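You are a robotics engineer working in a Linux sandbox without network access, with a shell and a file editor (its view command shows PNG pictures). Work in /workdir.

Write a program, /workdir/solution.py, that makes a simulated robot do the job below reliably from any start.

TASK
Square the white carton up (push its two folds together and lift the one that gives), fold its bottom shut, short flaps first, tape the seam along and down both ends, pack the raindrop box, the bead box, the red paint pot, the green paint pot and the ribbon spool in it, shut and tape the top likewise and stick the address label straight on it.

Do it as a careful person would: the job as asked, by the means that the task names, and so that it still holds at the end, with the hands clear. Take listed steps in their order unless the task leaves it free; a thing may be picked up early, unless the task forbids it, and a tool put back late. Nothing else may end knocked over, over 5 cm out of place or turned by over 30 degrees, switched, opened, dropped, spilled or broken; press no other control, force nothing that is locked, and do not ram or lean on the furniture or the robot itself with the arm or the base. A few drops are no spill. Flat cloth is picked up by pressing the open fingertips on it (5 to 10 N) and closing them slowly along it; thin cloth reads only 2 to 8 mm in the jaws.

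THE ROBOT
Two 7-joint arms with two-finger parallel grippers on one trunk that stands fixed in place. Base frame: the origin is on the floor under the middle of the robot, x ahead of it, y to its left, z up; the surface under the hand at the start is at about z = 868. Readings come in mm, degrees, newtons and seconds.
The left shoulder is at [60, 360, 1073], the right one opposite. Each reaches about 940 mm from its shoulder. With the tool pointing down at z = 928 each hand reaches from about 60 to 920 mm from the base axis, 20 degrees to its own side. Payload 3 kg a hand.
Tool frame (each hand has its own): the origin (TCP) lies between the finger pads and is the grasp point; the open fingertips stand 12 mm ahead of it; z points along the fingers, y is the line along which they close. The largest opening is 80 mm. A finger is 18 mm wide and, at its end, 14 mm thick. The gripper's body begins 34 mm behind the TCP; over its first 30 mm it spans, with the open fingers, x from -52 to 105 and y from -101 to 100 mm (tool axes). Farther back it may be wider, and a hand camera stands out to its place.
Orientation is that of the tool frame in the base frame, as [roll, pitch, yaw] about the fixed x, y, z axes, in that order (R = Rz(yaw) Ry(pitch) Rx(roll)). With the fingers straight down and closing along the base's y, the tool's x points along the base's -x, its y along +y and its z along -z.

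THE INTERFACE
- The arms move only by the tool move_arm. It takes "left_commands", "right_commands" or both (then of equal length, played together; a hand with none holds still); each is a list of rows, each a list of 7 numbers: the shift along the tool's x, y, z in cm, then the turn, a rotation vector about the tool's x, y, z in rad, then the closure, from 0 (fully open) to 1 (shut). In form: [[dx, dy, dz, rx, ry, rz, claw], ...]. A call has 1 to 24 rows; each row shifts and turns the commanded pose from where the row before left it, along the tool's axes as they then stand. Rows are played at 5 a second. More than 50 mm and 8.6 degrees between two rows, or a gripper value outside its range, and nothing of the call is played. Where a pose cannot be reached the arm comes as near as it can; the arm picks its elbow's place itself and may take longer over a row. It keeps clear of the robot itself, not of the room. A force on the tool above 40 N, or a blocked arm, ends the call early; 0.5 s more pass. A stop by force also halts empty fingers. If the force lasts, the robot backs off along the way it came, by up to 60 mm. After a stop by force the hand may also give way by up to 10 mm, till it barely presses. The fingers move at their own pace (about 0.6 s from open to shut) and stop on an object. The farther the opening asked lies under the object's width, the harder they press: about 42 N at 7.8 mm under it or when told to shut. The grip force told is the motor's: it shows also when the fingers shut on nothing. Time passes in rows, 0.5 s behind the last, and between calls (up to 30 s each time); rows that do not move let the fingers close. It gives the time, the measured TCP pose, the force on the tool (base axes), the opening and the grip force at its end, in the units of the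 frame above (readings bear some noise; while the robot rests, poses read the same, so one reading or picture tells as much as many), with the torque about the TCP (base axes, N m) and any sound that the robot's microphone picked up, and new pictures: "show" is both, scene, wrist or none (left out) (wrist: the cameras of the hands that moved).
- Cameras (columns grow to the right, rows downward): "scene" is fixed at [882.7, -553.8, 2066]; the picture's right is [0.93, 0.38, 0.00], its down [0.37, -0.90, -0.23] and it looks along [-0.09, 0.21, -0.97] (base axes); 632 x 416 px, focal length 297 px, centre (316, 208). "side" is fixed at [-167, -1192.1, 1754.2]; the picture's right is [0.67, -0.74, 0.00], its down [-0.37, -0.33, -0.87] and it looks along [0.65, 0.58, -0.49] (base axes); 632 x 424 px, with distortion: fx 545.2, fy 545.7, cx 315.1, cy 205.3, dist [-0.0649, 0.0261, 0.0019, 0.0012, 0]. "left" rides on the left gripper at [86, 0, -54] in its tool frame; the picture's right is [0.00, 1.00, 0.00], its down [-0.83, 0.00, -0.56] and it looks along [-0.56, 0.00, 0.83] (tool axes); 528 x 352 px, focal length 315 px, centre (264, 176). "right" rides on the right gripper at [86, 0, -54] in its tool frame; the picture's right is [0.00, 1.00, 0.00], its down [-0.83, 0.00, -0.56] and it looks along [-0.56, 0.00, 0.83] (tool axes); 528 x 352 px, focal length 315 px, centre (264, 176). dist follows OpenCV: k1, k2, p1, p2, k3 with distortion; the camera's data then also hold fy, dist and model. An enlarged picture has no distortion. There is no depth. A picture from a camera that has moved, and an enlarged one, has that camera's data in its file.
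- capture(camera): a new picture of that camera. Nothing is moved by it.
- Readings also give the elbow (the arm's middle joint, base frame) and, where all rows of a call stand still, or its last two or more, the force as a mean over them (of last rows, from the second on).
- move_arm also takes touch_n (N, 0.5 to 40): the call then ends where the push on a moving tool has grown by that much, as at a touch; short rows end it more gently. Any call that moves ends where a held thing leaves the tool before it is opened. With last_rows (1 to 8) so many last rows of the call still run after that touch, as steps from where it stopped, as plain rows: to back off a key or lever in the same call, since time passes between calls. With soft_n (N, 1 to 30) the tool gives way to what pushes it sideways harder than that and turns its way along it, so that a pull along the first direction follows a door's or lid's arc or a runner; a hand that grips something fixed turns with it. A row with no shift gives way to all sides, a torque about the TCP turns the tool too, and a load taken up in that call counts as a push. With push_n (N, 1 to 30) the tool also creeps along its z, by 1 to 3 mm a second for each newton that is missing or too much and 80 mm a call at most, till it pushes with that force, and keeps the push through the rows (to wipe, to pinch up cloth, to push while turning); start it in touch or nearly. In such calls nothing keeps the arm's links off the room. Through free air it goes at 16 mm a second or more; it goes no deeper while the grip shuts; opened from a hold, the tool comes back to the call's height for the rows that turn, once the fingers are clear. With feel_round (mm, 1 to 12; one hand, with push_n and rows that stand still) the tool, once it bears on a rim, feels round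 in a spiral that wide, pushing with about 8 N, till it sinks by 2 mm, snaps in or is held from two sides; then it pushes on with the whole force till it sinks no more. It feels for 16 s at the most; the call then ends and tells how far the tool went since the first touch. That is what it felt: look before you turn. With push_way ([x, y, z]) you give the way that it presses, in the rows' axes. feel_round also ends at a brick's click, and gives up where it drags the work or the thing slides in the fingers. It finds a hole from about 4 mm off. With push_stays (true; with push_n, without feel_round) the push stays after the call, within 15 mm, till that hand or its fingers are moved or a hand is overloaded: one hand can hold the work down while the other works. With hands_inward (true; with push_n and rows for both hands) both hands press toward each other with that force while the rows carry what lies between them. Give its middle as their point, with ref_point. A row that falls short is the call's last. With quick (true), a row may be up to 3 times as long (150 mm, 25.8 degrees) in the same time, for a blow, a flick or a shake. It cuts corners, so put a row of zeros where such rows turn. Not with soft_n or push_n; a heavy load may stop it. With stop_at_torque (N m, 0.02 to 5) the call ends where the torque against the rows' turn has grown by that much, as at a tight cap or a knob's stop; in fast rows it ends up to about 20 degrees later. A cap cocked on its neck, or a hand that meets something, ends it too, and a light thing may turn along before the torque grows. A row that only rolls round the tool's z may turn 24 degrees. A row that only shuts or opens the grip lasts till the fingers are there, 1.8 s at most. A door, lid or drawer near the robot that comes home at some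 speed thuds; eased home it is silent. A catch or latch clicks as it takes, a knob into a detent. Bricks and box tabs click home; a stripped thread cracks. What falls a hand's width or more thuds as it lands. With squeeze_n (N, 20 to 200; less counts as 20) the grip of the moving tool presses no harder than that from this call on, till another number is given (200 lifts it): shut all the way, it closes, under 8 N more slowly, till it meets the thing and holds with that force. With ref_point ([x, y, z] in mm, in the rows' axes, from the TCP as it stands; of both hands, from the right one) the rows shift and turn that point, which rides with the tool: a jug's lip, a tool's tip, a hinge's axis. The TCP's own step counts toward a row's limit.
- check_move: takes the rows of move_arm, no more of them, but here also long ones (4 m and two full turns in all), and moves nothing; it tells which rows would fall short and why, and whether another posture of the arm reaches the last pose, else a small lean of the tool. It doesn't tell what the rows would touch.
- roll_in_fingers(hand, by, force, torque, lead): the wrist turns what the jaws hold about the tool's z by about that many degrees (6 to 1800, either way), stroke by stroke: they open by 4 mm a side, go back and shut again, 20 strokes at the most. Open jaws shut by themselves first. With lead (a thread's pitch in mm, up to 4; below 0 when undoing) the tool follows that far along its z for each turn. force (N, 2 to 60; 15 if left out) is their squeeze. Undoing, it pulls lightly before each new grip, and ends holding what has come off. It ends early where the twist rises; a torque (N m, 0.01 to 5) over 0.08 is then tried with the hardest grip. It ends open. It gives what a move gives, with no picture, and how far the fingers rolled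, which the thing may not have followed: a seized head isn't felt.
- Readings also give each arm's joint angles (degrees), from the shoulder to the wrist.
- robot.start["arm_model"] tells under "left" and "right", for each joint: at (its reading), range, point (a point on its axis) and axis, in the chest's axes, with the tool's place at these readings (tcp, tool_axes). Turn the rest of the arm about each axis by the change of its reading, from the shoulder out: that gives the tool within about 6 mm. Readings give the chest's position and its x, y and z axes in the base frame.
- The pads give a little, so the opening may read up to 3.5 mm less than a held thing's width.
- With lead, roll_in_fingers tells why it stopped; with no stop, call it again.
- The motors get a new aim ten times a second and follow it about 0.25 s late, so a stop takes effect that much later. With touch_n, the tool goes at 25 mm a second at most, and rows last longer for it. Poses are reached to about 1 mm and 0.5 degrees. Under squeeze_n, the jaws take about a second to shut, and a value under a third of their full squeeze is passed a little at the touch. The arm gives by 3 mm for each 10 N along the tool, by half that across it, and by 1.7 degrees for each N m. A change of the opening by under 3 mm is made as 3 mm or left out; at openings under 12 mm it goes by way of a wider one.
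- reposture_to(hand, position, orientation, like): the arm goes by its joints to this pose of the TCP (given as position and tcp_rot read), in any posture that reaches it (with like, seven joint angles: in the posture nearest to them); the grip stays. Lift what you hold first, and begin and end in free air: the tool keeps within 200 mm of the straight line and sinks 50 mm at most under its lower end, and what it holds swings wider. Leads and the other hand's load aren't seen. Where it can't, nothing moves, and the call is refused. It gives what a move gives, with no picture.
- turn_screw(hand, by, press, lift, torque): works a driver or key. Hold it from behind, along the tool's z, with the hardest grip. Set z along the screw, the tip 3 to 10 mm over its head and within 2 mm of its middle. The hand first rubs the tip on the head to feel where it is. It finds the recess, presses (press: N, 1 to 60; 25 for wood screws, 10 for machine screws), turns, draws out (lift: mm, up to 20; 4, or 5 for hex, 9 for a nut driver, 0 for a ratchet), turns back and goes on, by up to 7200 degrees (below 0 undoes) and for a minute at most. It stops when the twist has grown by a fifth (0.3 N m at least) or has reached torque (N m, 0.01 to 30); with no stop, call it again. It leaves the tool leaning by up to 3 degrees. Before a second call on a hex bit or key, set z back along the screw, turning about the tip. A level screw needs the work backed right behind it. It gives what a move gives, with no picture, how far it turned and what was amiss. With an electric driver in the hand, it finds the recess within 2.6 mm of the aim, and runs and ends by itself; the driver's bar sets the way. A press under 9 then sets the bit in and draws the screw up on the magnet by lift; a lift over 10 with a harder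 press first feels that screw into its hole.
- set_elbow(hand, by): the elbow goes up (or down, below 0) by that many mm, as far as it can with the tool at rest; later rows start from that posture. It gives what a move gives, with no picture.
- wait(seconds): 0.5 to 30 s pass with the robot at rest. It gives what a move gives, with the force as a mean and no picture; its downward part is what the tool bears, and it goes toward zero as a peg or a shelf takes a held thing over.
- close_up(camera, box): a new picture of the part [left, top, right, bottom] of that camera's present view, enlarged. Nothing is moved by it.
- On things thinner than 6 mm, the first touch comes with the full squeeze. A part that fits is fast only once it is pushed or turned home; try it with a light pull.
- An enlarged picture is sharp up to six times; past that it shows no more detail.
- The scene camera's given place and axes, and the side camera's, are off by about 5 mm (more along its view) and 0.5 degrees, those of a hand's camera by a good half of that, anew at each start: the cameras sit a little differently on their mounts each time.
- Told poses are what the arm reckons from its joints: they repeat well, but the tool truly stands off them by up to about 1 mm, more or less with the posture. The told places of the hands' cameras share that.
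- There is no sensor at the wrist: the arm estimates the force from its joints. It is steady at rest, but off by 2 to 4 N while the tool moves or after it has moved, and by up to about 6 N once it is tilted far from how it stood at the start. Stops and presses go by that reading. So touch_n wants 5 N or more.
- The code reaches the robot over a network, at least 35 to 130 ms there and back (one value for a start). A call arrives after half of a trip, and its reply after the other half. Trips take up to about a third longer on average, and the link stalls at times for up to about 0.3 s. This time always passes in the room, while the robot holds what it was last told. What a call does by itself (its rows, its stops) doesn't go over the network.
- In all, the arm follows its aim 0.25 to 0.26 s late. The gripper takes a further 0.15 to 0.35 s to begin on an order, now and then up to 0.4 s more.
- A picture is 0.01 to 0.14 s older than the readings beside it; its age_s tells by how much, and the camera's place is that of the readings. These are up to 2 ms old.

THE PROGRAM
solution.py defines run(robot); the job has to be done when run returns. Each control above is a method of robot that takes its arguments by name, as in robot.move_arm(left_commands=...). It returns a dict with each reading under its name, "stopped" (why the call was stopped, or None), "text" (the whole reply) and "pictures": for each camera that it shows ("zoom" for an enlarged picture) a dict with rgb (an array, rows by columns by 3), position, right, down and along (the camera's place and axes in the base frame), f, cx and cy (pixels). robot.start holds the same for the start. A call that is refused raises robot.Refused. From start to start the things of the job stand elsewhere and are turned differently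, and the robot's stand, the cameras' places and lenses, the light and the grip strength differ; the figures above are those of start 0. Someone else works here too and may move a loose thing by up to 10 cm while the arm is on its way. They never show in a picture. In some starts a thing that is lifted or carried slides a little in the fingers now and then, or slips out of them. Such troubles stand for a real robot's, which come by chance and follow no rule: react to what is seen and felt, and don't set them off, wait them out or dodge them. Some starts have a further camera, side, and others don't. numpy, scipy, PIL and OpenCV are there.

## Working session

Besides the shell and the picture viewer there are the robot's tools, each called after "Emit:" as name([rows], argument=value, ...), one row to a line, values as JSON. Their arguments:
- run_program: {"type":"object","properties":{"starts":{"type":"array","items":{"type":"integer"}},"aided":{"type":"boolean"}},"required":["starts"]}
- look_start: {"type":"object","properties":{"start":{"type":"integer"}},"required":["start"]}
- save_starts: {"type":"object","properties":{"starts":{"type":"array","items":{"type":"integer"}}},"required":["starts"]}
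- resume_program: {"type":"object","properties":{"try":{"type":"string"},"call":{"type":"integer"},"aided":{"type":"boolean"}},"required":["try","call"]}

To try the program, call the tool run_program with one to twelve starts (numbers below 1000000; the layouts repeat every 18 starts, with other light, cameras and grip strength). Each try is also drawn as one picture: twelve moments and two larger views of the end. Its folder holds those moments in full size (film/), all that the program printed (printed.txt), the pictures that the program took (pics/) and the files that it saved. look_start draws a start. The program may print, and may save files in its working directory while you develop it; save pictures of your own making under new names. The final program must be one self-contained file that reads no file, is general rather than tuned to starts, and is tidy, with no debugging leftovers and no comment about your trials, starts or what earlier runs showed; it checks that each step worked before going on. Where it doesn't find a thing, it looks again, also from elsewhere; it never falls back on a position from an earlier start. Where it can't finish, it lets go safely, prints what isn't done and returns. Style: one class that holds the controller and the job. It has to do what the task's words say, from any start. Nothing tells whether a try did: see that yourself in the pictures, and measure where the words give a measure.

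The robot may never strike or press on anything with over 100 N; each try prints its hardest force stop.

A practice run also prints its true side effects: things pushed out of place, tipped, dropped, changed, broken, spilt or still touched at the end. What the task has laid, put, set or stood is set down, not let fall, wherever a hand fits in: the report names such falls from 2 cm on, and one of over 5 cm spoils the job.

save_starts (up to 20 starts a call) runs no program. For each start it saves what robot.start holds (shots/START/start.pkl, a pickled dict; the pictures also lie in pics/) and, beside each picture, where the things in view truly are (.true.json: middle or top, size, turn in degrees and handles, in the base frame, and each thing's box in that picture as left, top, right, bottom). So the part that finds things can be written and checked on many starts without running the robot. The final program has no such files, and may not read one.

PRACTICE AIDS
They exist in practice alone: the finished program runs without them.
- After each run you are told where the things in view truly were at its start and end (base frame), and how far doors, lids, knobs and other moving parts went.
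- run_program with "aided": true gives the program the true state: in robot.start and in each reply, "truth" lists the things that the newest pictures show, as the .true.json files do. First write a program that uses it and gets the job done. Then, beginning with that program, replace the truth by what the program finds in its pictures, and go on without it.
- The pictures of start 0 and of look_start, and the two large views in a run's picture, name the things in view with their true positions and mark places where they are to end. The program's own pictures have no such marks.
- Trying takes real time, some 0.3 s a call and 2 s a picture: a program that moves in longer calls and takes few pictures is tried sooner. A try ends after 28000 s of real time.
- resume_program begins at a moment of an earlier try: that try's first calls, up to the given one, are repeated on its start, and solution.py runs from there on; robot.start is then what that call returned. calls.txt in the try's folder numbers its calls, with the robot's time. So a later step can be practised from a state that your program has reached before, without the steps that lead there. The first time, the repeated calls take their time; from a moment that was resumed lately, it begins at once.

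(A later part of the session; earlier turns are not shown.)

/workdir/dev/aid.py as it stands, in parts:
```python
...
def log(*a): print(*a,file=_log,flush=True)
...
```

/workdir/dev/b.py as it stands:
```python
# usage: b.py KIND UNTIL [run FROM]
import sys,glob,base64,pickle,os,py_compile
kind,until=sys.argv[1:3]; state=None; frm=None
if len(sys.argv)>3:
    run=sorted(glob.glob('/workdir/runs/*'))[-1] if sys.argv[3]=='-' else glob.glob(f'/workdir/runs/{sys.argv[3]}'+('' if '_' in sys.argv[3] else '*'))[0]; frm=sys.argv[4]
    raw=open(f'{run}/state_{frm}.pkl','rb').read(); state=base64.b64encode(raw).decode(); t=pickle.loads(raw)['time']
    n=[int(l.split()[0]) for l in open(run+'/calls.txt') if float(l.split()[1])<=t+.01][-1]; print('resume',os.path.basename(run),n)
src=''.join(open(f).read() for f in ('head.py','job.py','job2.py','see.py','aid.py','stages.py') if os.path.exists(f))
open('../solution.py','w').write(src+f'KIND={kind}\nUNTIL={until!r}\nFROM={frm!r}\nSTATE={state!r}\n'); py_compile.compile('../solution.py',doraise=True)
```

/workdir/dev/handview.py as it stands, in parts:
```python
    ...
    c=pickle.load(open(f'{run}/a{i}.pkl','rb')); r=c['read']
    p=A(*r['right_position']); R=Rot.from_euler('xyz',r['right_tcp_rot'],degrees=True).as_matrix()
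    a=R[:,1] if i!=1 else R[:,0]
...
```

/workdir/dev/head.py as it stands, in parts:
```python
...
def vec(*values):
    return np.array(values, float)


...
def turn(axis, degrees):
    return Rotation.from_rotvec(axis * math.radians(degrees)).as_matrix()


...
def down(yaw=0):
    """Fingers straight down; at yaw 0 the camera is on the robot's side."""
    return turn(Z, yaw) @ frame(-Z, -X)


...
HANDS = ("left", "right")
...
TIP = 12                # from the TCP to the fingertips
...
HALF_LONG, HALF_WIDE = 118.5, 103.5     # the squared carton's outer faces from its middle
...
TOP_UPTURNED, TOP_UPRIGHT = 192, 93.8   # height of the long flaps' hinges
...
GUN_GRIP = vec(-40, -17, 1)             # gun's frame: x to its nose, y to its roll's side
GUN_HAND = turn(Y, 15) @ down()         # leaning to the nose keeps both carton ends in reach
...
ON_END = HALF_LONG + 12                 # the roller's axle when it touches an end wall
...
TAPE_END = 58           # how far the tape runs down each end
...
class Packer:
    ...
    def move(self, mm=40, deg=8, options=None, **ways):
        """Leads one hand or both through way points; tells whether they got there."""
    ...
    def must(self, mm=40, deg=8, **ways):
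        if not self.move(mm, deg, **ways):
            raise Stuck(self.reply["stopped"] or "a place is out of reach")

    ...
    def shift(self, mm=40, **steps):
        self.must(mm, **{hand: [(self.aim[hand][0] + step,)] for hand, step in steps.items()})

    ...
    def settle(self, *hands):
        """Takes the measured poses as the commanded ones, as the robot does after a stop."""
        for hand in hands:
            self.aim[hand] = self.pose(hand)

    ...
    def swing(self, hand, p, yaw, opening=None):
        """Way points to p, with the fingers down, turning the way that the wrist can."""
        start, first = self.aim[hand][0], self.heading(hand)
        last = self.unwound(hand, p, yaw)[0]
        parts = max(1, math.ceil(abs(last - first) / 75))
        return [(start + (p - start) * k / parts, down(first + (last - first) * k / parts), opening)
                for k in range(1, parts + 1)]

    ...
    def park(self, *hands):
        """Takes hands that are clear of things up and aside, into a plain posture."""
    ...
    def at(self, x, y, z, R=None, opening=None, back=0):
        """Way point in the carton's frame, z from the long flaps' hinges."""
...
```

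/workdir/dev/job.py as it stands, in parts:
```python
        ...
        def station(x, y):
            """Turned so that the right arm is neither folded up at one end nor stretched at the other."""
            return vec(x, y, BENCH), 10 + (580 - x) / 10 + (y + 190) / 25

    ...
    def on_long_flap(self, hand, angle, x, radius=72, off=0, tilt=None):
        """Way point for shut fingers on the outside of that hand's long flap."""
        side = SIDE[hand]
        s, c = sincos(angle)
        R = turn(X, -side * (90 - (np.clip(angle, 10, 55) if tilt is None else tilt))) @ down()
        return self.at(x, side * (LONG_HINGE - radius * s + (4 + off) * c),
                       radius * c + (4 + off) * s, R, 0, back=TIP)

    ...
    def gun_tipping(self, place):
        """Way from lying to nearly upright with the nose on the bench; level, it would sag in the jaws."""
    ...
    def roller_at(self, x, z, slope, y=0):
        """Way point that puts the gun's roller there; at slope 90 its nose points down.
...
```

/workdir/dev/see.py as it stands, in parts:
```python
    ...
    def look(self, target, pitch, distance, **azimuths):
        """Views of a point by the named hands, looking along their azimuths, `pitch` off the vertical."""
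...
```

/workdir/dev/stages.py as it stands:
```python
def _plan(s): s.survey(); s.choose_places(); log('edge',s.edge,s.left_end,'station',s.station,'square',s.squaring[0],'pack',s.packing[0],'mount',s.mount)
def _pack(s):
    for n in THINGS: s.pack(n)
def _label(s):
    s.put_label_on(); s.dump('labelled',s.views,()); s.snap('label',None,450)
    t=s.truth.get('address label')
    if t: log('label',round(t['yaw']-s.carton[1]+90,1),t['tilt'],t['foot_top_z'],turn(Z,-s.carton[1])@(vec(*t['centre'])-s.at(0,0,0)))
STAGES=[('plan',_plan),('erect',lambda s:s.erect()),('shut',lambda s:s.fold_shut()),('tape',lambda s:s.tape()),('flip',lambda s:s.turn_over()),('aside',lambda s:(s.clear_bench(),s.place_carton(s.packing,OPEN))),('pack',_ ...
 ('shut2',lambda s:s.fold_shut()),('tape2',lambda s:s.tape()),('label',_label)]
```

View /workdir/pics/s.png

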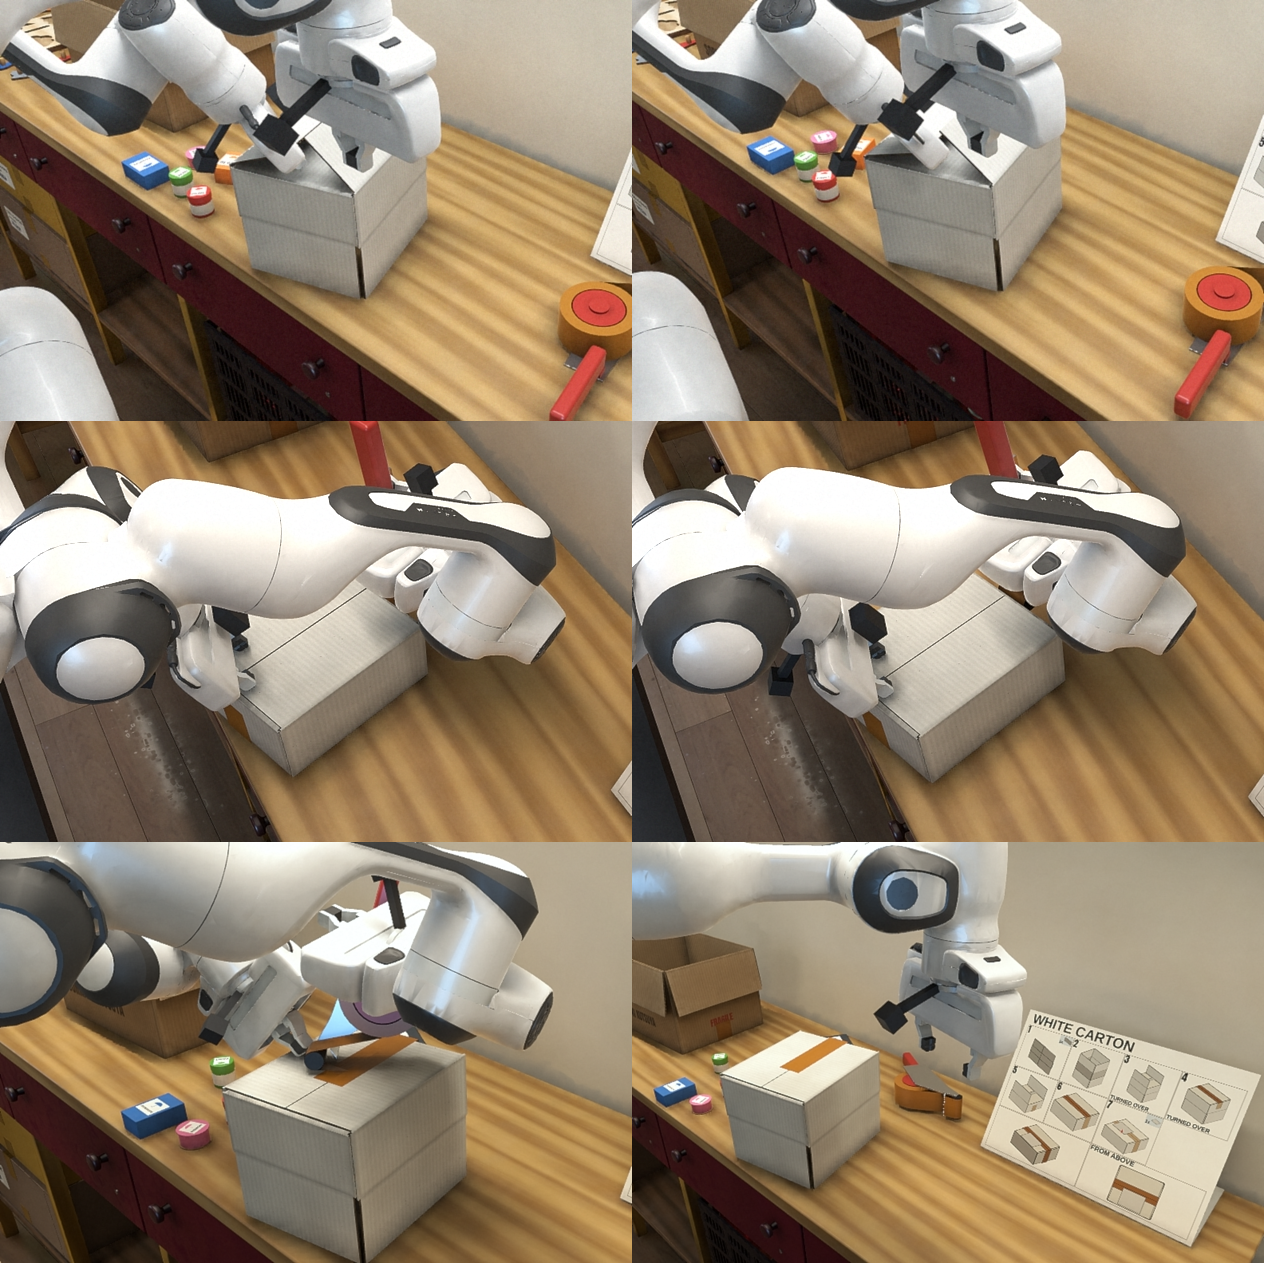

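```bash
cd /workdir/dev; ./G 075_start32 tape | cut -c1-190 | sed -n 1,70p; ./G 073_start30 tape flip | grep -n -i "STOP\|NOTE\|take_gun\|roll_tape" | cut -c1-220 | head -20
```

```text
== tape t=504.7
508 search.look R[545 -680 1124] F[-2 0 0] w80 | C[548 -152 1014] y-169 t90 bb52 rb88 lb88 fb52 lw90
SEE gun 1 [-2.5 -1.4 0.7] (array([609.5, -674.4]), 5.7)
513 tape.hold_flaps L[479 -267 1152] F[-2 3 2] w80 
516 tape.hold_flaps L[478 -267 1077] F[-2 3 8] w51 | C[546 -152 1014] y-169 t90 bb90 rb90 lb90 fb90 lw90
523 hold_flaps.feel L[478 -268 1076] F[0 4 22] w51 
525 search.look R[546 -679 1124] F[-3 0 2] w80 
SEE gun 1 [-2.7 -1.4 0.7] (array([609.3, -674.4]), 5.7)
527 tape.take_gun R[571 -694 957] F[-2 0 0] w52 
STAYED red [15. -0.6 -0.5] 0.89
530 tape.take_gun R[572 -694 898] F[-1 -1 0] w52 
532 take_gun.jaws R[571 -694 898] F[-2 -1 4] w22 
537 attempt.roll_tape R[442 -504 1034] F[0 5 -1] w22 q[-23 24 -15 105 34 128 -18] e[238 -460 1328] 
542 attempt.roll_tape R[676 -230 1270] F[-1 6 -8] w22 q[-9 26 0 86 94 118 52] e[272 -394 1319] 
544 attempt.roll_tape R[733 -220 1184] F[-2 7 -6] w22 q[-6 38 -1 78 96 113 66] e[320 -391 1269] 
545 roll_tape.roll_on_end R[735 -219 1184] F[0 6 -7] w22 q[-6 38 -1 78 96 113 67] e[320 -391 1268] 
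554 roll_on_end.feel R[721 -222 1185] F[5 9 -8] w22 
556 roll_tape.roll_on_end R[709 -224 1242] F[4 8 -8] w23 q[-7 30 0 84 96 113 68] e[290 -391 1303] heard=rip | C[545 -153 1015] y-169 t90 bb90 rb90 lb90 fb90 lw90
558 attempt.roll_tape R[688 -228 1265] F[1 8 -6] w22 q[-8 26 0 87 96 114 66] e[272 -392 1320] | C[546 -152 1014] y-169 t90 bb90 rb90 lb90 fb90 lw90
560 roll_tape.feel R[688 -229 1263] F[1 8 -2] w22 q[-8 26 0 87 96 115 65] e[272 -392 1319] heard=rip 
561 roll_tape.feel R[688 -228 1263] F[0 8 2] w22 q[-8 26 0 87 96 115 66] e[272 -392 1319] 
562 roll_tape.roll_on_top R[682 -229 1263] F[1 8 2] w22 q[-8 25 0 89 96 115 65] e[268 -392 1323] 
563 roll_tape.roll_on_top R[666 -232 1263] F[2 9 2] w22 q[-9 22 0 93 95 116 64] e[255 -392 1333] heard=rip 
564 roll_tape.roll_on_top R[636 -238 1263] F[0 8 2] w22 q[-10 17 0 100 94 117 61] e[232 -391 1349] heard=rip 
566 roll_tape.roll_on_top R[602 -245 1263] F[1 8 4] w22 q[-11 12 -1 107 92 118 59] e[205 -389 1364] heard=rip 
567 roll_tape.roll_on_top R[563 -253 1263] F[2 8 2] w22 q[-12 6 -1 115 90 120 57] e[173 -387 1378] heard=rip 
568 attempt.roll_tape L[479 -267 1079] F[0 3 2] w52 q[21 35 50 86 -57 57 69] e[248 218 1299] | C[546 -151 1014] y-169 t90 bb90 rb90 lb90 fb90 lw90
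NOTE moved red tape gun [55. -26. -30.] to [635. -259. 1188.] tilt 76 hands [161 102]
571 attempt.roll_tape L[550 -174 1081] F[0 3 3] w0 q[-15 40 68 109 -23 16 65] e[299 347 1295] heard=rip STOP stopped in row 11 (right hand): the held thing left the tool; the commanded pose 
NOTE setback stopped in row 11 (right hand): the held thing left the tool; the commanded pose is now the measured one
NOTE moved red tape gun [14. 2. -9.] to [649. -257. 1179.] tilt 70 hands [162 118]
574 tape R[564 -256 1383] F[0 7 -4] w52 heard=snap 
575 tape L[550 -175 1159] F[1 1 1] w0 
585 search.park L[380 480 1229] F[1 1 0] w0 q[-13 -38 -4 131 -3 87 -17] e[-72 335 1371] 
589 search.look L[415 -71 1271] F[0 2 2] w79 R[413 -434 1272] F[-2 1 0] w80 
592 search.park L[379 480 1230] F[1 1 2] w79 R[381 -480 1231] F[-2 1 0] w80 
SEE carton 2 [-1.8 -1.7 0.6] (array([563.6, -253.5]), 11.6)
SKEW 0.1 [] C[546 -152 1014] y-169 t90 bb90 rb90 lb90 fb90 lw90
596 search.look L[413 -73 1271] F[1 3 1] w79 R[412 -435 1272] F[-2 0 0] w80 
599 search.park L[379 480 1230] F[3 0 1] w79 R[381 -480 1231] F[-2 0 1] w80 
SEE carton 2 [-1.4 -1.3 0.5] (array([564. , -253.1]), 11.5)
SKEW 0.1 [52.2 56.7] C[546 -152 1014] y-169 t90 bb90 rb90 lb90 fb90 lw90
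603 search.look R[547 -680 1125] F[-2 -1 1] w80 
SEE gun 1 None None
604 search.look R[503 -685 1236] F[-2 1 1] w80 
SEE gun 1 None None
606 search.look R[510 -711 1236] F[-2 0 1] w80 
SEE gun 1 None None
608 search.look R[505 -657 1237] F[-2 0 0] w80 
SEE gun 1 None None
STUCK tape could not find the tape gun
9:518 tape.take_gun R[662 -694 959] F[0 2 1] w52 
11:521 tape.take_gun R[662 -694 898] F[0 2 1] w52 | C[638 -9 1014] y-174 t90 lb90 fb90 bb90 lw88 rb90
12:523 take_gun.jaws R[662 -694 899] F[0 1 0] w22 
13:525 attempt.roll_tape R[617 -589 963] F[1 2 1] w0 STOP stopped in row 8 (right hand): the held thing left the tool; the commanded pose | C[638 -9 1014] y-174 t90 lb90 fb89 bb89 lw88 rb90
14:NOTE setback stopped in row 8 (right hand): the held thing left the tool; the commanded pose is now the measured one
36:570 tape.take_gun R[625 -635 961] F[0 2 0] w52 
38:573 tape.take_gun R[625 -636 901] F[0 2 1] w52 
39:574 take_gun.jaws R[625 -636 901] F[-1 3 4] w22 
40:579 attempt.roll_tape R[540 -416 1036] F[0 1 -1] w22 
41:584 attempt.roll_tape R[756 -97 1269] F[1 1 -2] w22 
42:586 attempt.roll_tape R[814 -91 1184] F[-1 1 -1] w22 
43:587 roll_tape.roll_on_end R[817 -90 1184] F[0 2 -1] w22 
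45:596 roll_tape.roll_on_end R[792 -94 1241] F[5 1 -4] w23 heard=rip | C[636 -10 1015] y-174 t90 lb90 fb90 bb90 lw88 rb90
46:598 attempt.roll_tape R[768 -96 1264] F[1 1 -2] w22 | C[637 -9 1014] y-174 t90 lb90 fb90 bb90 lw88 rb90
47:602 roll_tape.feel R[768 -96 1260] F[2 1 5] w22 heard=rip 
48:603 roll_tape.feel R[768 -96 1260] F[2 1 7] w22 
49:604 roll_tape.roll_on_top R[763 -96 1260] F[3 1 8] w22 
50:605 roll_tape.roll_on_top R[746 -98 1260] F[3 2 8] w22 heard=rip 
51:606 roll_tape.roll_on_top R[716 -102 1260] F[2 3 9] w22 heard=rip 
52:608 roll_tape.roll_on_top R[681 -104 1260] F[3 2 10] w22 heard=rip 
```

```bash
cd /workdir/dev; sed -n '/def _exp/,$p' ../runs/074_start28/solution.py | cut -c1-250 | head -40; grep -h "^edge" ../runs/075*/log.txt ../runs/073*/log.txt | cut -c1-130; cat ../runs/075_start34/log.txt | grep "roll_tape" | cut -c1-150 | sed -n 1,30p
```

```text
def _exp(s):
    s.verbose=1
    s.carton=s.station[0],s.station[1]; s.top=TOP_UPRIGHT
    far=ON_END
    for variant in ('plain','left','up','updown'):
        log('== variant',variant); s.park(*HANDS)
        if variant!='plain': s.must(left=[s.at(-85,0,130,turn(Y,-30)@down(),80,back=TIP),s.at(-85,0,0,turn(Y,-30)@down(),44,back=TIP)])
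        middle,yaw=s.gun; middle=middle+70*Z; p=middle+turn(Z,yaw)@GUN_GRIP
        s.look(s.gun[0]-turn(Z,yaw)@X*30,22,310,right=yaw)
        s.must(right=s.swing('right',p+110*Z,yaw,52)+[(p,turn(Z,yaw)@GUN_HAND)])
        s.must(mm=25,deg=5,right=[(a+60*Z,b) for a,b in s.gun_tipping(s.gun)])
        W=[s.roller_at(-20,-20,45,y=-270),s.roller_at(70,30,65,y=-150),s.roller_at(far+10,26,72),s.roller_at(far+10,0,78),s.roller_at(far+10,-TAPE_END,84),s.roller_at(far+9,-TAPE_END,90),s.roller_at(far,2,90),s.roller_at(100,12,86),s.roller_at(-20,12
        for i,w in enumerate(W):
            if not s.move(mm=25,deg=5,right=[w]): break
            if i==0 and variant in('up','updown'):
                s.reply=s.robot.set_elbow(hand='right',by=150); log(s.reply['text'][:200])
            if i==0 and variant=='updown':
                s.reply=s.robot.set_elbow(hand='right',by=-40)
        s.move(mm=25,deg=5,right=[W[1],W[0],(p+150*Z,turn(Z,yaw)@GUN_HAND)])
STAGES=[STAGES[0],('exp',_exp)]
KIND=Dev
UNTIL='exp'
FROM=None
STATE=None
edge 426.0 321.0 station (array([ 574., -195.,  868.]), 10.4) square [ 526.  -149.1  868. ] pack [ 538. -165.  868.] mount {'left'
edge 422.0 327.0 station (array([ 574., -190.,  868.]), 10.6) square [ 522.  -248.7  868. ] pack [ 534. -170.  868.] mount {'left'
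edge 470.0 381.0 station (array([ 602., -180.,  868.]), 8.2) square [ 570.  -133.4  868. ] pack [ 582. -120.  868.] mount {'left':
edge 422.0 321.0 station (array([ 574., -190.,  868.]), 10.6) square [ 522.  -178.7  868. ] pack [ 534. -170.  868.] mount {'left'
edge 470.0 420.0 station (array([ 618., -130.,  868.]), 8.6) square [570.  -93.1 868. ] pack [ 582. -120.  868.] mount {'left': ar
edge 474.0 471.0 station (array([622., -85., 868.]), 10.0) square [574.  -44.5 868. ] pack [586. -85. 868.] mount {'left': array([
edge 422.0 321.0 station (array([ 570., -205.,  868.]), 10.4) square [ 522.  -202.2  868. ] pack [ 534. -170.  868.] mount {'left'
edge 474.0 423.0 station (array([ 622., -125.,  868.]), 8.4) square [574.  -90.6 868. ] pack [ 586. -115.  868.] mount {'left': ar
edge 422.0 273.0 station (array([ 558., -235.,  868.]), 10.399999999999999) square [ 522.  -282.8  868. ] pack [ 534. -170.  868.]
edge 526.0 375.0 station (array([ 650., -115.,  868.]), 6.0) square [ 626.  -144.1  868. ] pack [638. -45. 868.] mount {'left': ar
edge 370.0 324.0 station (array([ 546., -200.,  868.]), 13.0) square [ 470.  -154.7  868. ] pack [ 505. -200.  868.] mount {'left'
edge 472.0 420.0 station (array([ 618., -130.,  868.]), 8.6) square [572.  -93.8 868. ] pack [ 584. -120.  868.] mount {'left': ar
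edge 470.0 381.0 station (array([ 602., -180.,  868.]), 8.2) square [ 570.  -133.7  868. ] pack [ 582. -120.  868.] mount {'left':
edge 422.0 321.0 station (array([ 574., -190.,  868.]), 10.6) square [ 522.  -178.4  868. ] pack [ 534. -170.  868.] mount {'left'
edge 470.0 420.0 station (array([ 618., -130.,  868.]), 8.6) square [570.  -93.4 868. ] pack [ 582. -120.  868.] mount {'left': ar
edge 520.0 324.0 station (array([ 646., -115.,  868.]), 6.4) square [ 620.  -191.8  868. ] pack [632. -55. 868.] mount {'left': ar
566 attempt.roll_tape R[ 441 -535 1035] F[ 0  0 -1] w22 q[-22  28 -19 100  32 131 -20] e[ 250 -468 1315] | C[ 524 -149 1014] y-164 t90 lb90 fb90 bb90 
571 attempt.roll_tape R[ 664 -211 1269] F[-1  0 -2] w22 q[ -4  27  -4  84  94 122  54] e[ 279 -381 1314] | C[ 524 -149 1014] y-164 t90 lb90 fb90 bb90 
573 attempt.roll_tape R[ 718 -195 1184] F[ 0  0 -2] w22 q[-11  39   9  78  89 112  66] e[ 321 -400 1265] | C[ 524 -149 1014] y-163 t90 lb90 fb90 bb90 
573 roll_tape.roll_on_end R[ 722 -194 1183] F[ 0  0 -1] w22 q[-11  39   9  77  89 111  68] e[ 323 -399 1263] | C[ 524 -149 1014] y-163 t90 lb90 fb90 b
583 roll_tape.roll_on_end R[ 695 -202 1242] F[ 6  1 -3] w23 q[-13  31  10  82  90 113  69] e[ 293 -401 1299] heard=rip | C[ 523 -149 1015] y-163 t90 l
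586 attempt.roll_tape R[ 676 -208 1264] F[ 0 -1 -2] w22 q[-14  27  10  86  90 114  67] e[ 275 -401 1315] | C[ 524 -149 1014] y-163 t90 lb90 fb90 bb90 
586 roll_tape.feel R[ 676 -208 1263] F[ 0 -1 -2] w22 q[-14  27  10  86  90 114  67] e[ 275 -401 1315] | C[ 524 -149 1014] y-163 t90 lb90 fb90 bb90 rb9
587 roll_tape.feel R[ 675 -208 1261] F[ 0 -1 -3] w22 q[-14  27  10  86  90 114  66] e[ 275 -401 1315] | C[ 524 -149 1014] y-163 t90 lb90 fb90 bb90 rb9
588 roll_tape.feel R[ 675 -208 1261] F[ 0 -1 -3] w22 q[-14  27  10  86  90 114  66] e[ 275 -401 1315] | C[ 524 -149 1014] y-163 t90 lb90 fb90 bb90 rb9
589 roll_tape.feel R[ 676 -209 1260] F[ 0 -1  0] w22 q[-14  27  10  86  90 114  66] e[ 276 -402 1314] heard=rip | C[ 524 -149 1014] y-163 t90 lb90 fb9
590 roll_tape.feel R[ 675 -208 1260] F[ 0 -2  4] w22 q[-14  27  10  86  90 114  66] e[ 276 -402 1314] | C[ 524 -149 1014] y-163 t90 lb90 fb90 bb90 rb9
590 roll_tape.feel R[ 675 -208 1259] F[ 1 -2  8] w22 q[-14  27  10  86  90 114  66] e[ 276 -402 1315] | C[ 524 -149 1014] y-163 t90 lb90 fb90 bb90 rb9
591 roll_tape.roll_on_top R[ 670 -209 1260] F[ 2 -1  8] w22 q[-15  27  10  87  90 115  66] e[ 272 -402 1318] | C[ 524 -149 1014] y-163 t90 lb90 fb90 b
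592 roll_tape.roll_on_top R[ 654 -214 1259] F[ 0 -1  4] w22 q[-15  23  10  92  90 116  64] e[ 259 -401 1329] heard=rip | C[ 524 -149 1014] y-163 t90 l
593 roll_tape.roll_on_top R[ 625 -222 1260] F[2 0 7] w22 q[-17  19   9  98  89 117  62] e[ 236 -400 1345] heard=rip | C[ 524 -149 1014] y-163 t90 lb90
595 roll_tape.roll_on_top R[ 592 -233 1259] F[1 1 6] w22 q[-18  13   9 106  88 119  60] e[ 210 -397 1361] heard=rip | C[ 524 -149 1014] y-163 t90 lb90
596 roll_tape.roll_on_top R[ 554 -244 1259] F[ 2 -2  6] w22 q[-20   7   8 113  87 122  58] e[ 180 -392 1375] heard=rip | C[ 524 -149 1014] y-163 t90 l
597 attempt.roll_tape L[ 472 -266 1079] F[-1  0 -2] w52 q[ 22  36  51  85 -60  62  76] e[ 249  214 1296] | C[ 524 -148 1014] y-163 t90 lb90 fb90 bb90 
600 attempt.roll_tape L[ 534 -166 1079] F[ 3  1 10] w0 q[-16  36  67 113 -30  13  78] e[ 284  348 1310] | C[ 524 -149 1014] y-163 t90 lb90 fb90 bb90 r
600 roll_tape.feel L[ 534 -166 1078] F[ 2  1 12] w0 q[-16  36  67 113 -30  13  78] e[ 284  348 1310] | C[ 524 -149 1014] y-163 t90 lb90 fb90 bb90 rb90
601 roll_tape.feel L[ 535 -166 1078] F[ 1  1 15] w0 q[-16  36  67 113 -30  13  78] e[ 284  347 1310] | C[ 524 -149 1014] y-163 t90 lb90 fb90 bb90 rb90
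602 roll_tape.feel L[ 535 -166 1078] F[ 1  0 18] w0 q[-16  35  67 113 -30  12  78] e[ 284  347 1310] | C[ 524 -149 1014] y-163 t90 lb90 fb90 bb90 rb90
603 roll_tape.feel L[ 535 -166 1078] F[ 1  0 20] w0 q[-16  35  67 113 -30  12  78] e[ 284  347 1310] | C[ 524 -149 1014] y-163 t90 lb90 fb90 bb90 rb90
604 roll_tape.feel L[ 535 -166 1077] F[ 0  2 23] w0 q[-16  35  67 113 -30  12  78] e[ 284  347 1310] | C[ 524 -149 1014] y-163 t90 lb90 fb90 bb90 rb90
604 roll_tape.feel L[ 535 -166 1077] F[ 2  1 25] w0 q[-16  35  67 113 -30  12  78] e[ 284  347 1310] | C[ 524 -149 1014] y-163 t90 lb90 fb90 bb90 rb90
605 roll_tape.feel L[ 534 -166 1077] F[ 2  1 26] w0 q[-16  35  67 113 -30  12  78] e[ 284  347 1310] | C[ 524 -149 1014] y-163 t90 lb90 fb90 bb90 rb90
606 roll_tape.feel L[ 534 -166 1077] F[ 2  2 28] w0 q[-16  35  67 113 -30  12  78] e[ 284  347 1310] | C[ 524 -149 1014] y-163 t90 lb90 fb90 bb90 rb90
606 roll_tape.roll_on_top R[ 550 -246 1260] F[2 1 6] w22 q[-20   7   7 114  86 122  58] e[ 178 -392 1376] | C[ 524 -150 1014] y-163 t90 lb90 fb90 bb90
608 roll_tape.roll_on_top R[ 520 -254 1259] F[2 0 3] w22 q[-21   2   6 119  85 124  56] e[ 155 -387 1384] heard=rip | C[ 525 -150 1014] y-163 t90 lb90
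609 roll_tape.roll_on_top R[ 491 -263 1259] F[1 1 8] w22 q[-22  -1   5 124  84 126  55] e[ 133 -381 1391] heard=rip | C[ 524 -150 1014] y-163 t90 lb90
```

```bash
cd /workdir/dev; cp bak/job.py job.py; cp bak/head.py head.py; cp stages.py stages.keep; cat >> stages.py <<'E'
def _exp(s):
    s.verbose=1
    s.carton=s.station[0]+vec(-8,-8,0),s.station[1]+5; s.top=TOP_UPRIGHT
    far=ON_END; near=-ON_END
    for variant in (-35,-55,-75):
        log('== variant',variant); s.park(*HANDS)
        s.must(left=[s.at(-85,0,130,turn(Y,-30)@down(),80,back=TIP),s.at(-85,0,0,turn(Y,-30)@down(),44,back=TIP)])
        middle,yaw=s.gun; middle=middle+70*Z; p=middle+turn(Z,yaw)@GUN_GRIP
        s.look(s.gun[0]-turn(Z,yaw)@X*30,22,310,right=yaw)
        q=list(s.reply['right_joint angles']); q[2]+=q[0]-variant; q[0]=variant
        s.reply=s.robot.reposture_to(hand='right',position=list(s.reply['right_position']),orientation=list(s.reply['right_tcp_rot']),like=q); s.settle('right')
        s.must(right=s.swing('right',p+110*Z,yaw,52)+[(p,turn(Z,yaw)@GUN_HAND)])
        s.must(mm=25,deg=5,right=[(a+60*Z,b) for a,b in s.gun_tipping(s.gun)])
        W=[s.roller_at(-20,-20,45,y=-270),s.roller_at(70,30,65,y=-150),s.roller_at(far+10,26,72),s.roller_at(far+10,0,78),s.roller_at(far+10,-TAPE_END,84),s.roller_at(far+9,-TAPE_END,90),s.roller_at(far,2,90),s.roller_at(100,12,86),s.roller_at(-20,12,86)]
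        for i,w in enumerate(W):
            if not s.move(mm=25,deg=5,right=[w]): break
        s.shift(left=15*Z)
        s.must(left=[s.at(-90, 100, 50, turn(Y, -30) @ down(), 0),s.on_long_flap("left", 90, 0, 30, off=20, tilt=45)])
        for w in [s.roller_at(-HALF_LONG,18,86),s.roller_at(near+3,18,40),s.roller_at(near-9,-4,27),s.roller_at(near,-58,27),s.roller_at(near-5,-58,50),s.roller_at(near-105,-43,78),s.roller_at(-200,-20,70,y=-150),s.roller_at(-90,-20,45,y=-270)]:
            s.move(mm=25,deg=5,right=[w])
        s.move(mm=25,deg=5,right=[(a+60*Z,b) for a,b in s.gun_tipping(s.gun)][::-1])
        s.move(right=[(p+150*Z,turn(Z,yaw)@GUN_HAND)])
STAGES=[STAGES[0],('exp',_exp)]
E
python3 b.py Dev exp; cp stages.keep stages.py
```

```text
(no output)
```

Emit:
run_program(starts=[34], aided=true)

```text
start 34: the program ran to its end; ended at 210 s after 107 calls; force stops 0; side effects: none; picture: runs/076_start34/film.png
truly, at the start (base frame, mm): white carton middle [659.0, -290.0, 870.0], turned -108.0 degrees; raindrop box middle [674.0, 168.0, 884.0], turned -52.0 degrees; white carton inside top [622.0, -278.0, 971.0], turned -108.0 degrees; bead box middle [566.0, 32.0, 885.0], turned 126.0 degrees; red paint pot middle [486.0, -194.0, 890.0], turned -109.0 degrees; green paint pot middle [567.0, -48.0, 890.0], turned -76.0 degrees; ribbon spool middle [653.0, -52.0, 881.0], turned -156.0 degrees; address label middle [805.0, -77.0, 943.0], turned -84.0 degrees; white carton left bottom flap middle [576.0, -247.0, 877.0], turned to 0.0 degrees (shut 90.0, open 0.0); white carton front bottom flap middle [568.0, -261.0, 870.0], turned to 0.0 degrees (shut 90.0, open 0.0); white carton back bottom flap middle [506.0, -451.0,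 881.0], turned to 0.0 degrees (shut 90.0, open 0.0); white carton right bottom flap middle [505.0, -466.0, 873.0], turned to -0.0 degrees (shut 90.0, open 0.0); white carton left wall middle [664.0, -276.0, 877.0], turned to 2.0 degrees (shut 90.0, open 0.0); white carton back wall middle [598.0, -480.0, 881.0], turned to 178.0 degrees (shut 90.0, open 0.0); white carton right wall middle [593.0, -495.0, 873.0], turned to 2.0 degrees (shut 90.0, open 0.0); white carton left top flap middle [752.0, -304.0, 877.0], turned to 0.0 degrees (shut 90.0, open 0.0)
truly, at the end (base frame, mm): white carton middle [659.0, -290.0, 870.0], turned -108.0 degrees; raindrop box middle [674.0, 168.0, 884.0], turned -52.0 degrees; white carton inside top [622.0, -278.0, 971.0], turned -108.0 degrees; bead box middle [566.0, 32.0, 885.0], turned 126.0 degrees; red paint pot middle [486.0, -194.0, 890.0], turned -109.0 degrees; green paint pot middle [567.0, -48.0, 890.0], turned -76.0 degrees; ribbon spool middle [653.0, -52.0, 881.0], turned -156.0 degrees; address label middle [805.0, -77.0, 943.0], turned -84.0 degrees; white carton left bottom flap middle [576.0, -247.0, 877.0], turned to 0.0 degrees (shut 90.0, open 0.0); white carton front bottom flap middle [568.0, -261.0, 870.0], turned to 0.0 degrees (shut 90.0, open 0.0); white carton left wall middle [664.0, -276.0, 877.0], turned to 2.0 degrees (shut 90.0, open 0.0); red tape gun middle [608.0, -761.0, 897.0], turned 11.0 degrees; white carton left top flap middle [752.0, -304.0, 877.0], turned to 0.0 degrees (shut 90.0, open 0.0); white carton front top flap middle [751.0, -320.0, 870.0], turned to 0.0 degrees (shut 90.0, open 0.0); white carton back bottom flap middle [506.0, -451.0, 881.0], turned to 0.0 degrees (shut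 90.0, open 0.0); third bench drawer middle [606.0, -142.0, 695.0], slid to 0.0 (shut 0.0, open 360.0)
truly, parts that move: white carton left bottom flap turns from 90 (shut) to 0 (open) degrees: 0 at the start, 0 to 0 on the way, 0 at the end; white carton front bottom flap turns from 90 (shut) to 0 (open) degrees: 0 at the start, 0 to 0 on the way, 0 at the end; white carton back bottom flap turns from 90 (shut) to 0 (open) degrees: 0 at the start, 0 to 0 on the way, 0 at the end; white carton right bottom flap turns from 90 (shut) to 0 (open) degrees: -0 at the start, -0 to -0 on the way, -0 at the end; white carton left wall turns from 90 (shut) to 0 (open) degrees: 2 at the start, 2 to 2 on the way, 2 at the end; white carton back wall turns from 90 (shut) to 0 (open) degrees: 178 at the start, 178 to 178 on the way, 178 at the end; white carton right wall turns from 90 (shut) to 0 (open) degrees: 2 at the start, 2 to 2 on the way, 2 at the end; white carton left top flap turns from 90 (shut) to 0 (open) degrees: 0 at the start, 0 to 0 on the way, 0 at the end
```

```bash
cd /workdir/dev; sed -n '/== exp/,$p' ../runs/076*/log.txt | cut -d'|' -f1 | sed 's/ \+/ /g' | grep -v park | cut -c1-170
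```

```text
== exp t=13.6
== variant -35
23 _exp L[ 465 -267 973] F[ 2 1 -1] w44 q[-77 -54 123 81 15 55 70] e[ 68 69 1220] 
26 _exp.look R[ 548 -770 1124] F[ 0 -1 -2] w80 q[-11 18 -33 89 6 77 -55] e[ 214 -436 1351] 
28 _exp R[ 548 -770 1124] F[ 0 0 -1] w80 q[-29 16 -11 88 0 77 -51] e[ 197 -456 1354] 
29 _exp R[ 574 -783 968] F[ 0 -2 2] w52 q[-26 32 -12 87 -4 70 -46] e[ 264 -483 1296] 
34 _exp R[ 443 -534 1093] F[-2 1 2] w52 q[-28 22 -13 98 33 135 -14] e[ 224 -470 1333] 
36 _exp R[ 495 -500 1092] F[-3 2 2] w0 q[-30 25 -12 108 62 134 -8] e[ 228 -481 1325] 
38 _exp R[ 609 -374 1170] F[-2 -1 0] w0 q[-20 24 -4 100 81 127 29] e[ 252 -440 1325] 
40 _exp R[ 660 -214 1171] F[-2 0 3] w0 q[-10 32 3 90 86 119 41] e[ 295 -397 1297] 
41 _exp R[ 678 -209 1148] F[-1 -2 3] w0 q[ -9 36 4 87 86 117 47] e[ 310 -398 1280] 
42 _exp R[ 697 -203 1090] F[-1 1 3] w0 q[-21 45 22 83 76 108 50] e[ 330 -435 1240] 
44 _exp R[ 715 -198 1087] F[-1 0 4] w0 q[-24 48 27 80 74 103 58] e[ 336 -443 1227] 
45 _exp R[ 705 -201 1146] F[0 0 2] w0 q[-26 41 28 84 77 104 61] e[ 315 -442 1260] 
46 _exp R[ 664 -212 1158] F[0 0 2] w0 q[-30 34 29 94 77 106 55] e[ 286 -445 1293] 
48 _exp R[ 548 -244 1158] F[0 0 2] w0 q[-39 16 28 118 77 115 45] e[ 207 -428 1357] 
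48 _exp L[ 464 -268 988] F[ 0 1 -2] w44 q[-77 -53 122 80 15 56 70] e[ 67 71 1225] 
51 _exp L[ 531 -165 995] F[ 0 0 -3] w0 q[-106 -24 153 109 82 26 -2] e[ 153 182 1331] 
52 _exp R[ 453 -270 1164] F[0 1 3] w0 q[-43 1 24 134 74 124 40] e[ 143 -391 1387] 
55 _exp R[ 312 -310 1120] F[-1 0 2] w0 q[-45 -8 18 146 49 132 -22] e[ 100 -365 1397] 
56 _exp R[ 273 -320 1068] F[-1 -1 3] w0 q[-45 -6 16 151 39 126 -44] e[ 107 -375 1396] 
57 _exp R[ 282 -317 1014] F[0 0 1] w0 q[-44 3 16 150 38 117 -47] e[ 148 -412 1383] 
59 _exp R[ 330 -304 1063] F[0 0 2] w0 q[-42 2 16 146 48 123 -17] e[ 145 -405 1385] 
60 _exp R[ 316 -308 1103] F[-2 0 -1] w0 q[-50 -6 19 151 54 130 14] e[ 109 -375 1396] 
62 _exp R[ 364 -445 1123] F[-1 1 2] w0 q[-56 5 10 133 50 134 11] e[ 133 -443 1380] 
64 _exp R[ 428 -519 1092] F[-2 0 1] w0 q[-57 19 10 116 51 131 -10] e[ 171 -507 1343] 
69 _exp R[ 550 -736 992] F[0 1 0] w0 q[-47 33 16 81 -15 92 -37] e[ 240 -521 1293] 
70 _exp R[ 574 -782 959] F[0 0 1] w0 q[-49 33 17 86 -21 72 -37] e[ 234 -529 1291] 
72 _exp R[ 574 -783 1118] F[-1 -1 0] w0 q[-48 28 16 71 -18 92 -42] e[ 226 -508 1312] 
== variant -55
93 _exp L[ 462 -267 972] F[ 0 0 -1] w44 q[-78 -53 124 82 13 54 71] e[ 68 71 1225] 
96 _exp.look R[ 548 -770 1124] F[ 0 -1 -2] w80 q[-20 17 -21 88 3 77 -53] e[ 205 -447 1353] 
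98 _exp R[ 548 -770 1124] F[-2 -1 -1] w80 q[-48 16 10 88 -6 77 -47] e[ 182 -474 1354] 
100 _exp R[ 574 -782 968] F[-1 -1 0] w52 q[-41 32 6 86 -14 72 -41] e[ 244 -512 1296] 
104 _exp R[ 442 -535 1095] F[0 0 1] w52 q[-45 22 6 99 31 132 -9] e[ 203 -493 1335] 
106 _exp R[ 496 -500 1094] F[ 0 -2 2] w0 q[-47 24 6 109 59 129 -4] e[ 205 -505 1327] 
108 _exp R[ 609 -372 1172] F[-1 -1 2] w0 q[-35 25 13 100 77 122 30] e[ 240 -466 1324] 
110 _exp R[ 660 -213 1173] F[-1 0 3] w0 q[-23 33 20 90 79 113 43] e[ 290 -427 1295] 
111 _exp R[ 679 -208 1148] F[-2 0 3] w0 q[-21 37 20 87 79 111 47] e[ 306 -427 1276] 
112 _exp R[ 697 -203 1090] F[-1 -2 2] w0 q[-21 45 21 83 77 108 50] e[ 330 -433 1241] 
114 _exp R[ 715 -198 1088] F[-1 1 2] w0 q[-24 48 27 80 74 103 58] e[ 336 -444 1227] 
115 _exp R[ 706 -200 1148] F[ 0 -1 1] w0 q[-26 42 29 84 77 103 62] e[ 315 -443 1260] 
116 _exp R[ 664 -212 1160] F[-1 0 1] w0 q[-30 34 30 93 77 106 55] e[ 286 -446 1293] 
117 _exp R[ 549 -244 1159] F[-1 -1 2] w0 q[-39 16 29 118 77 115 45] e[ 206 -429 1357] 
118 _exp L[ 462 -267 987] F[-1 -1 -2] w44 q[-77 -52 124 81 13 55 71] e[ 67 74 1230] 
121 _exp L[ 529 -166 995] F[ 1 0 -2] w0 q[-106 -24 152 109 82 26 -2] e[ 152 183 1331] 
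122 _exp R[ 454 -270 1165] F[-1 -1 2] w0 q[-44 1 25 134 74 124 40] e[ 143 -391 1387] 
125 _exp R[ 312 -310 1122] F[2 0 2] w0 q[-46 -8 18 146 49 132 -22] e[ 100 -364 1397] 
126 _exp R[ 274 -320 1069] F[0 0 4] w0 q[-46 -6 16 151 39 126 -44] e[ 107 -375 1396] 
127 _exp R[ 282 -318 1015] F[0 0 4] w0 q[-44 3 17 150 38 117 -47] e[ 148 -413 1383] 
128 _exp R[ 330 -305 1065] F[0 0 2] w0 q[-42 2 17 146 48 124 -16] e[ 144 -404 1386] 
130 _exp R[ 316 -309 1104] F[-1 0 2] w0 q[-44 -6 14 151 54 130 15] e[ 106 -378 1396] 
132 _exp R[ 364 -444 1125] F[-1 0 2] w0 q[-51 5 5 133 51 135 11] e[ 134 -441 1380] 
134 _exp R[ 428 -518 1093] F[-1 1 0] w0 q[-58 19 11 116 51 130 -9] e[ 169 -507 1344] 
139 _exp R[ 549 -736 992] F[-1 -1 1] w0 q[-47 33 17 81 -15 92 -37] e[ 239 -522 1293] 
140 _exp R[ 574 -782 959] F[ 0 1 -2] w0 q[-48 33 15 86 -20 72 -38] e[ 236 -527 1291] 
142 _exp R[ 574 -783 1119] F[ 0 0 -1] w0 q[-46 28 15 70 -17 92 -43] e[ 228 -507 1311] 
== variant -75
162 _exp L[ 465 -266 974] F[ 0 -1 -1] w44 q[-77 -53 123 81 15 54 70] e[ 68 70 1222] 
164 _exp.look R[ 548 -770 1123] F[ 0 -1 -1] w80 q[-20 17 -21 89 3 77 -53] e[ 204 -447 1353] 
166 _exp R[ 548 -769 1123] F[-1 -2 -3] w80 q[-63 17 29 88 -11 78 -44] e[ 169 -491 1351] 
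168 _exp R[ 574 -782 969] F[0 1 2] w52 q[-55 34 24 86 -24 74 -35] e[ 224 -539 1292] 
173 _exp R[ 442 -534 1094] F[ 0 -1 4] w52 q[-59 23 22 100 29 130 -5] e[ 186 -513 1332] 
175 _exp R[ 497 -500 1093] F[-2 0 2] w0 q[-61 25 22 110 56 124 -2] e[ 186 -527 1324] 
177 _exp R[ 609 -373 1171] F[-1 0 2] w0 q[-48 27 28 101 72 117 31] e[ 229 -490 1320] 
179 _exp R[ 660 -214 1172] F[0 0 2] w0 q[-32 36 33 90 73 108 43] e[ 288 -453 1288] 
180 _exp R[ 680 -208 1148] F[-1 -2 2] w0 q[-30 40 32 87 73 106 48] e[ 305 -453 1268] 
181 _exp R[ 698 -204 1089] F[1 0 2] w0 q[-27 47 30 84 71 103 51] e[ 328 -453 1235] 
182 _exp R[ 715 -198 1087] F[0 0 2] w0 q[-26 49 30 80 73 102 58] e[ 336 -449 1224] 
183 _exp R[ 707 -201 1148] F[0 1 0] w0 q[-28 43 32 83 75 102 62] e[ 315 -448 1257] 
184 _exp R[ 665 -212 1159] F[0 0 0] w0 q[-32 35 32 93 76 105 55] e[ 286 -452 1290] 
186 _exp R[ 550 -245 1159] F[1 2 2] w0 q[-42 16 32 118 76 114 46] e[ 207 -434 1355] 
186 _exp L[ 465 -267 988] F[ 0 -1 -3] w44 q[-77 -53 122 81 15 56 70] e[ 67 72 1227] 
189 _exp L[ 531 -165 996] F[ 2 0 -3] w0 q[-105 -24 151 109 82 26 -2] e[ 151 181 1331] 
190 _exp R[ 454 -270 1164] F[1 0 1] w0 q[-47 1 28 134 74 124 40] e[ 144 -393 1387] 
193 _exp R[ 313 -310 1120] F[0 0 2] w0 q[-54 -8 26 146 49 133 -23] e[ 104 -358 1397] 
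194 _exp R[ 274 -319 1068] F[0 2 3] w0 q[-54 -6 24 151 40 126 -44] e[ 110 -370 1396] 
195 _exp R[ 283 -317 1014] F[-2 1 3] w0 q[-52 3 25 150 38 116 -46] e[ 146 -415 1383] 
197 _exp R[ 330 -305 1063] F[-1 -1 2] w0 q[-50 2 25 146 48 123 -16] e[ 144 -406 1385] 
199 _exp R[ 317 -308 1103] F[0 0 2] w0 q[-52 -6 21 151 54 130 14] e[ 109 -374 1396] 
200 _exp R[ 364 -444 1123] F[-1 0 2] w0 q[-58 5 12 133 50 134 11] e[ 132 -444 1380] 
202 _exp R[ 429 -519 1092] F[0 1 2] w0 q[-63 20 16 116 51 129 -9] e[ 164 -513 1342] 
208 _exp R[ 550 -736 992] F[0 1 0] w0 q[-51 34 22 80 -17 93 -35] e[ 235 -530 1290] 
209 _exp R[ 574 -783 959] F[ 1 -1 1] w0 q[-52 34 20 86 -23 73 -36] e[ 230 -535 1290] 
210 _exp R[ 574 -783 1118] F[ 0 -1 -1] w0 q[-50 29 20 70 -19 92 -41] e[ 224 -513 1311] 
== end t=210.1
```

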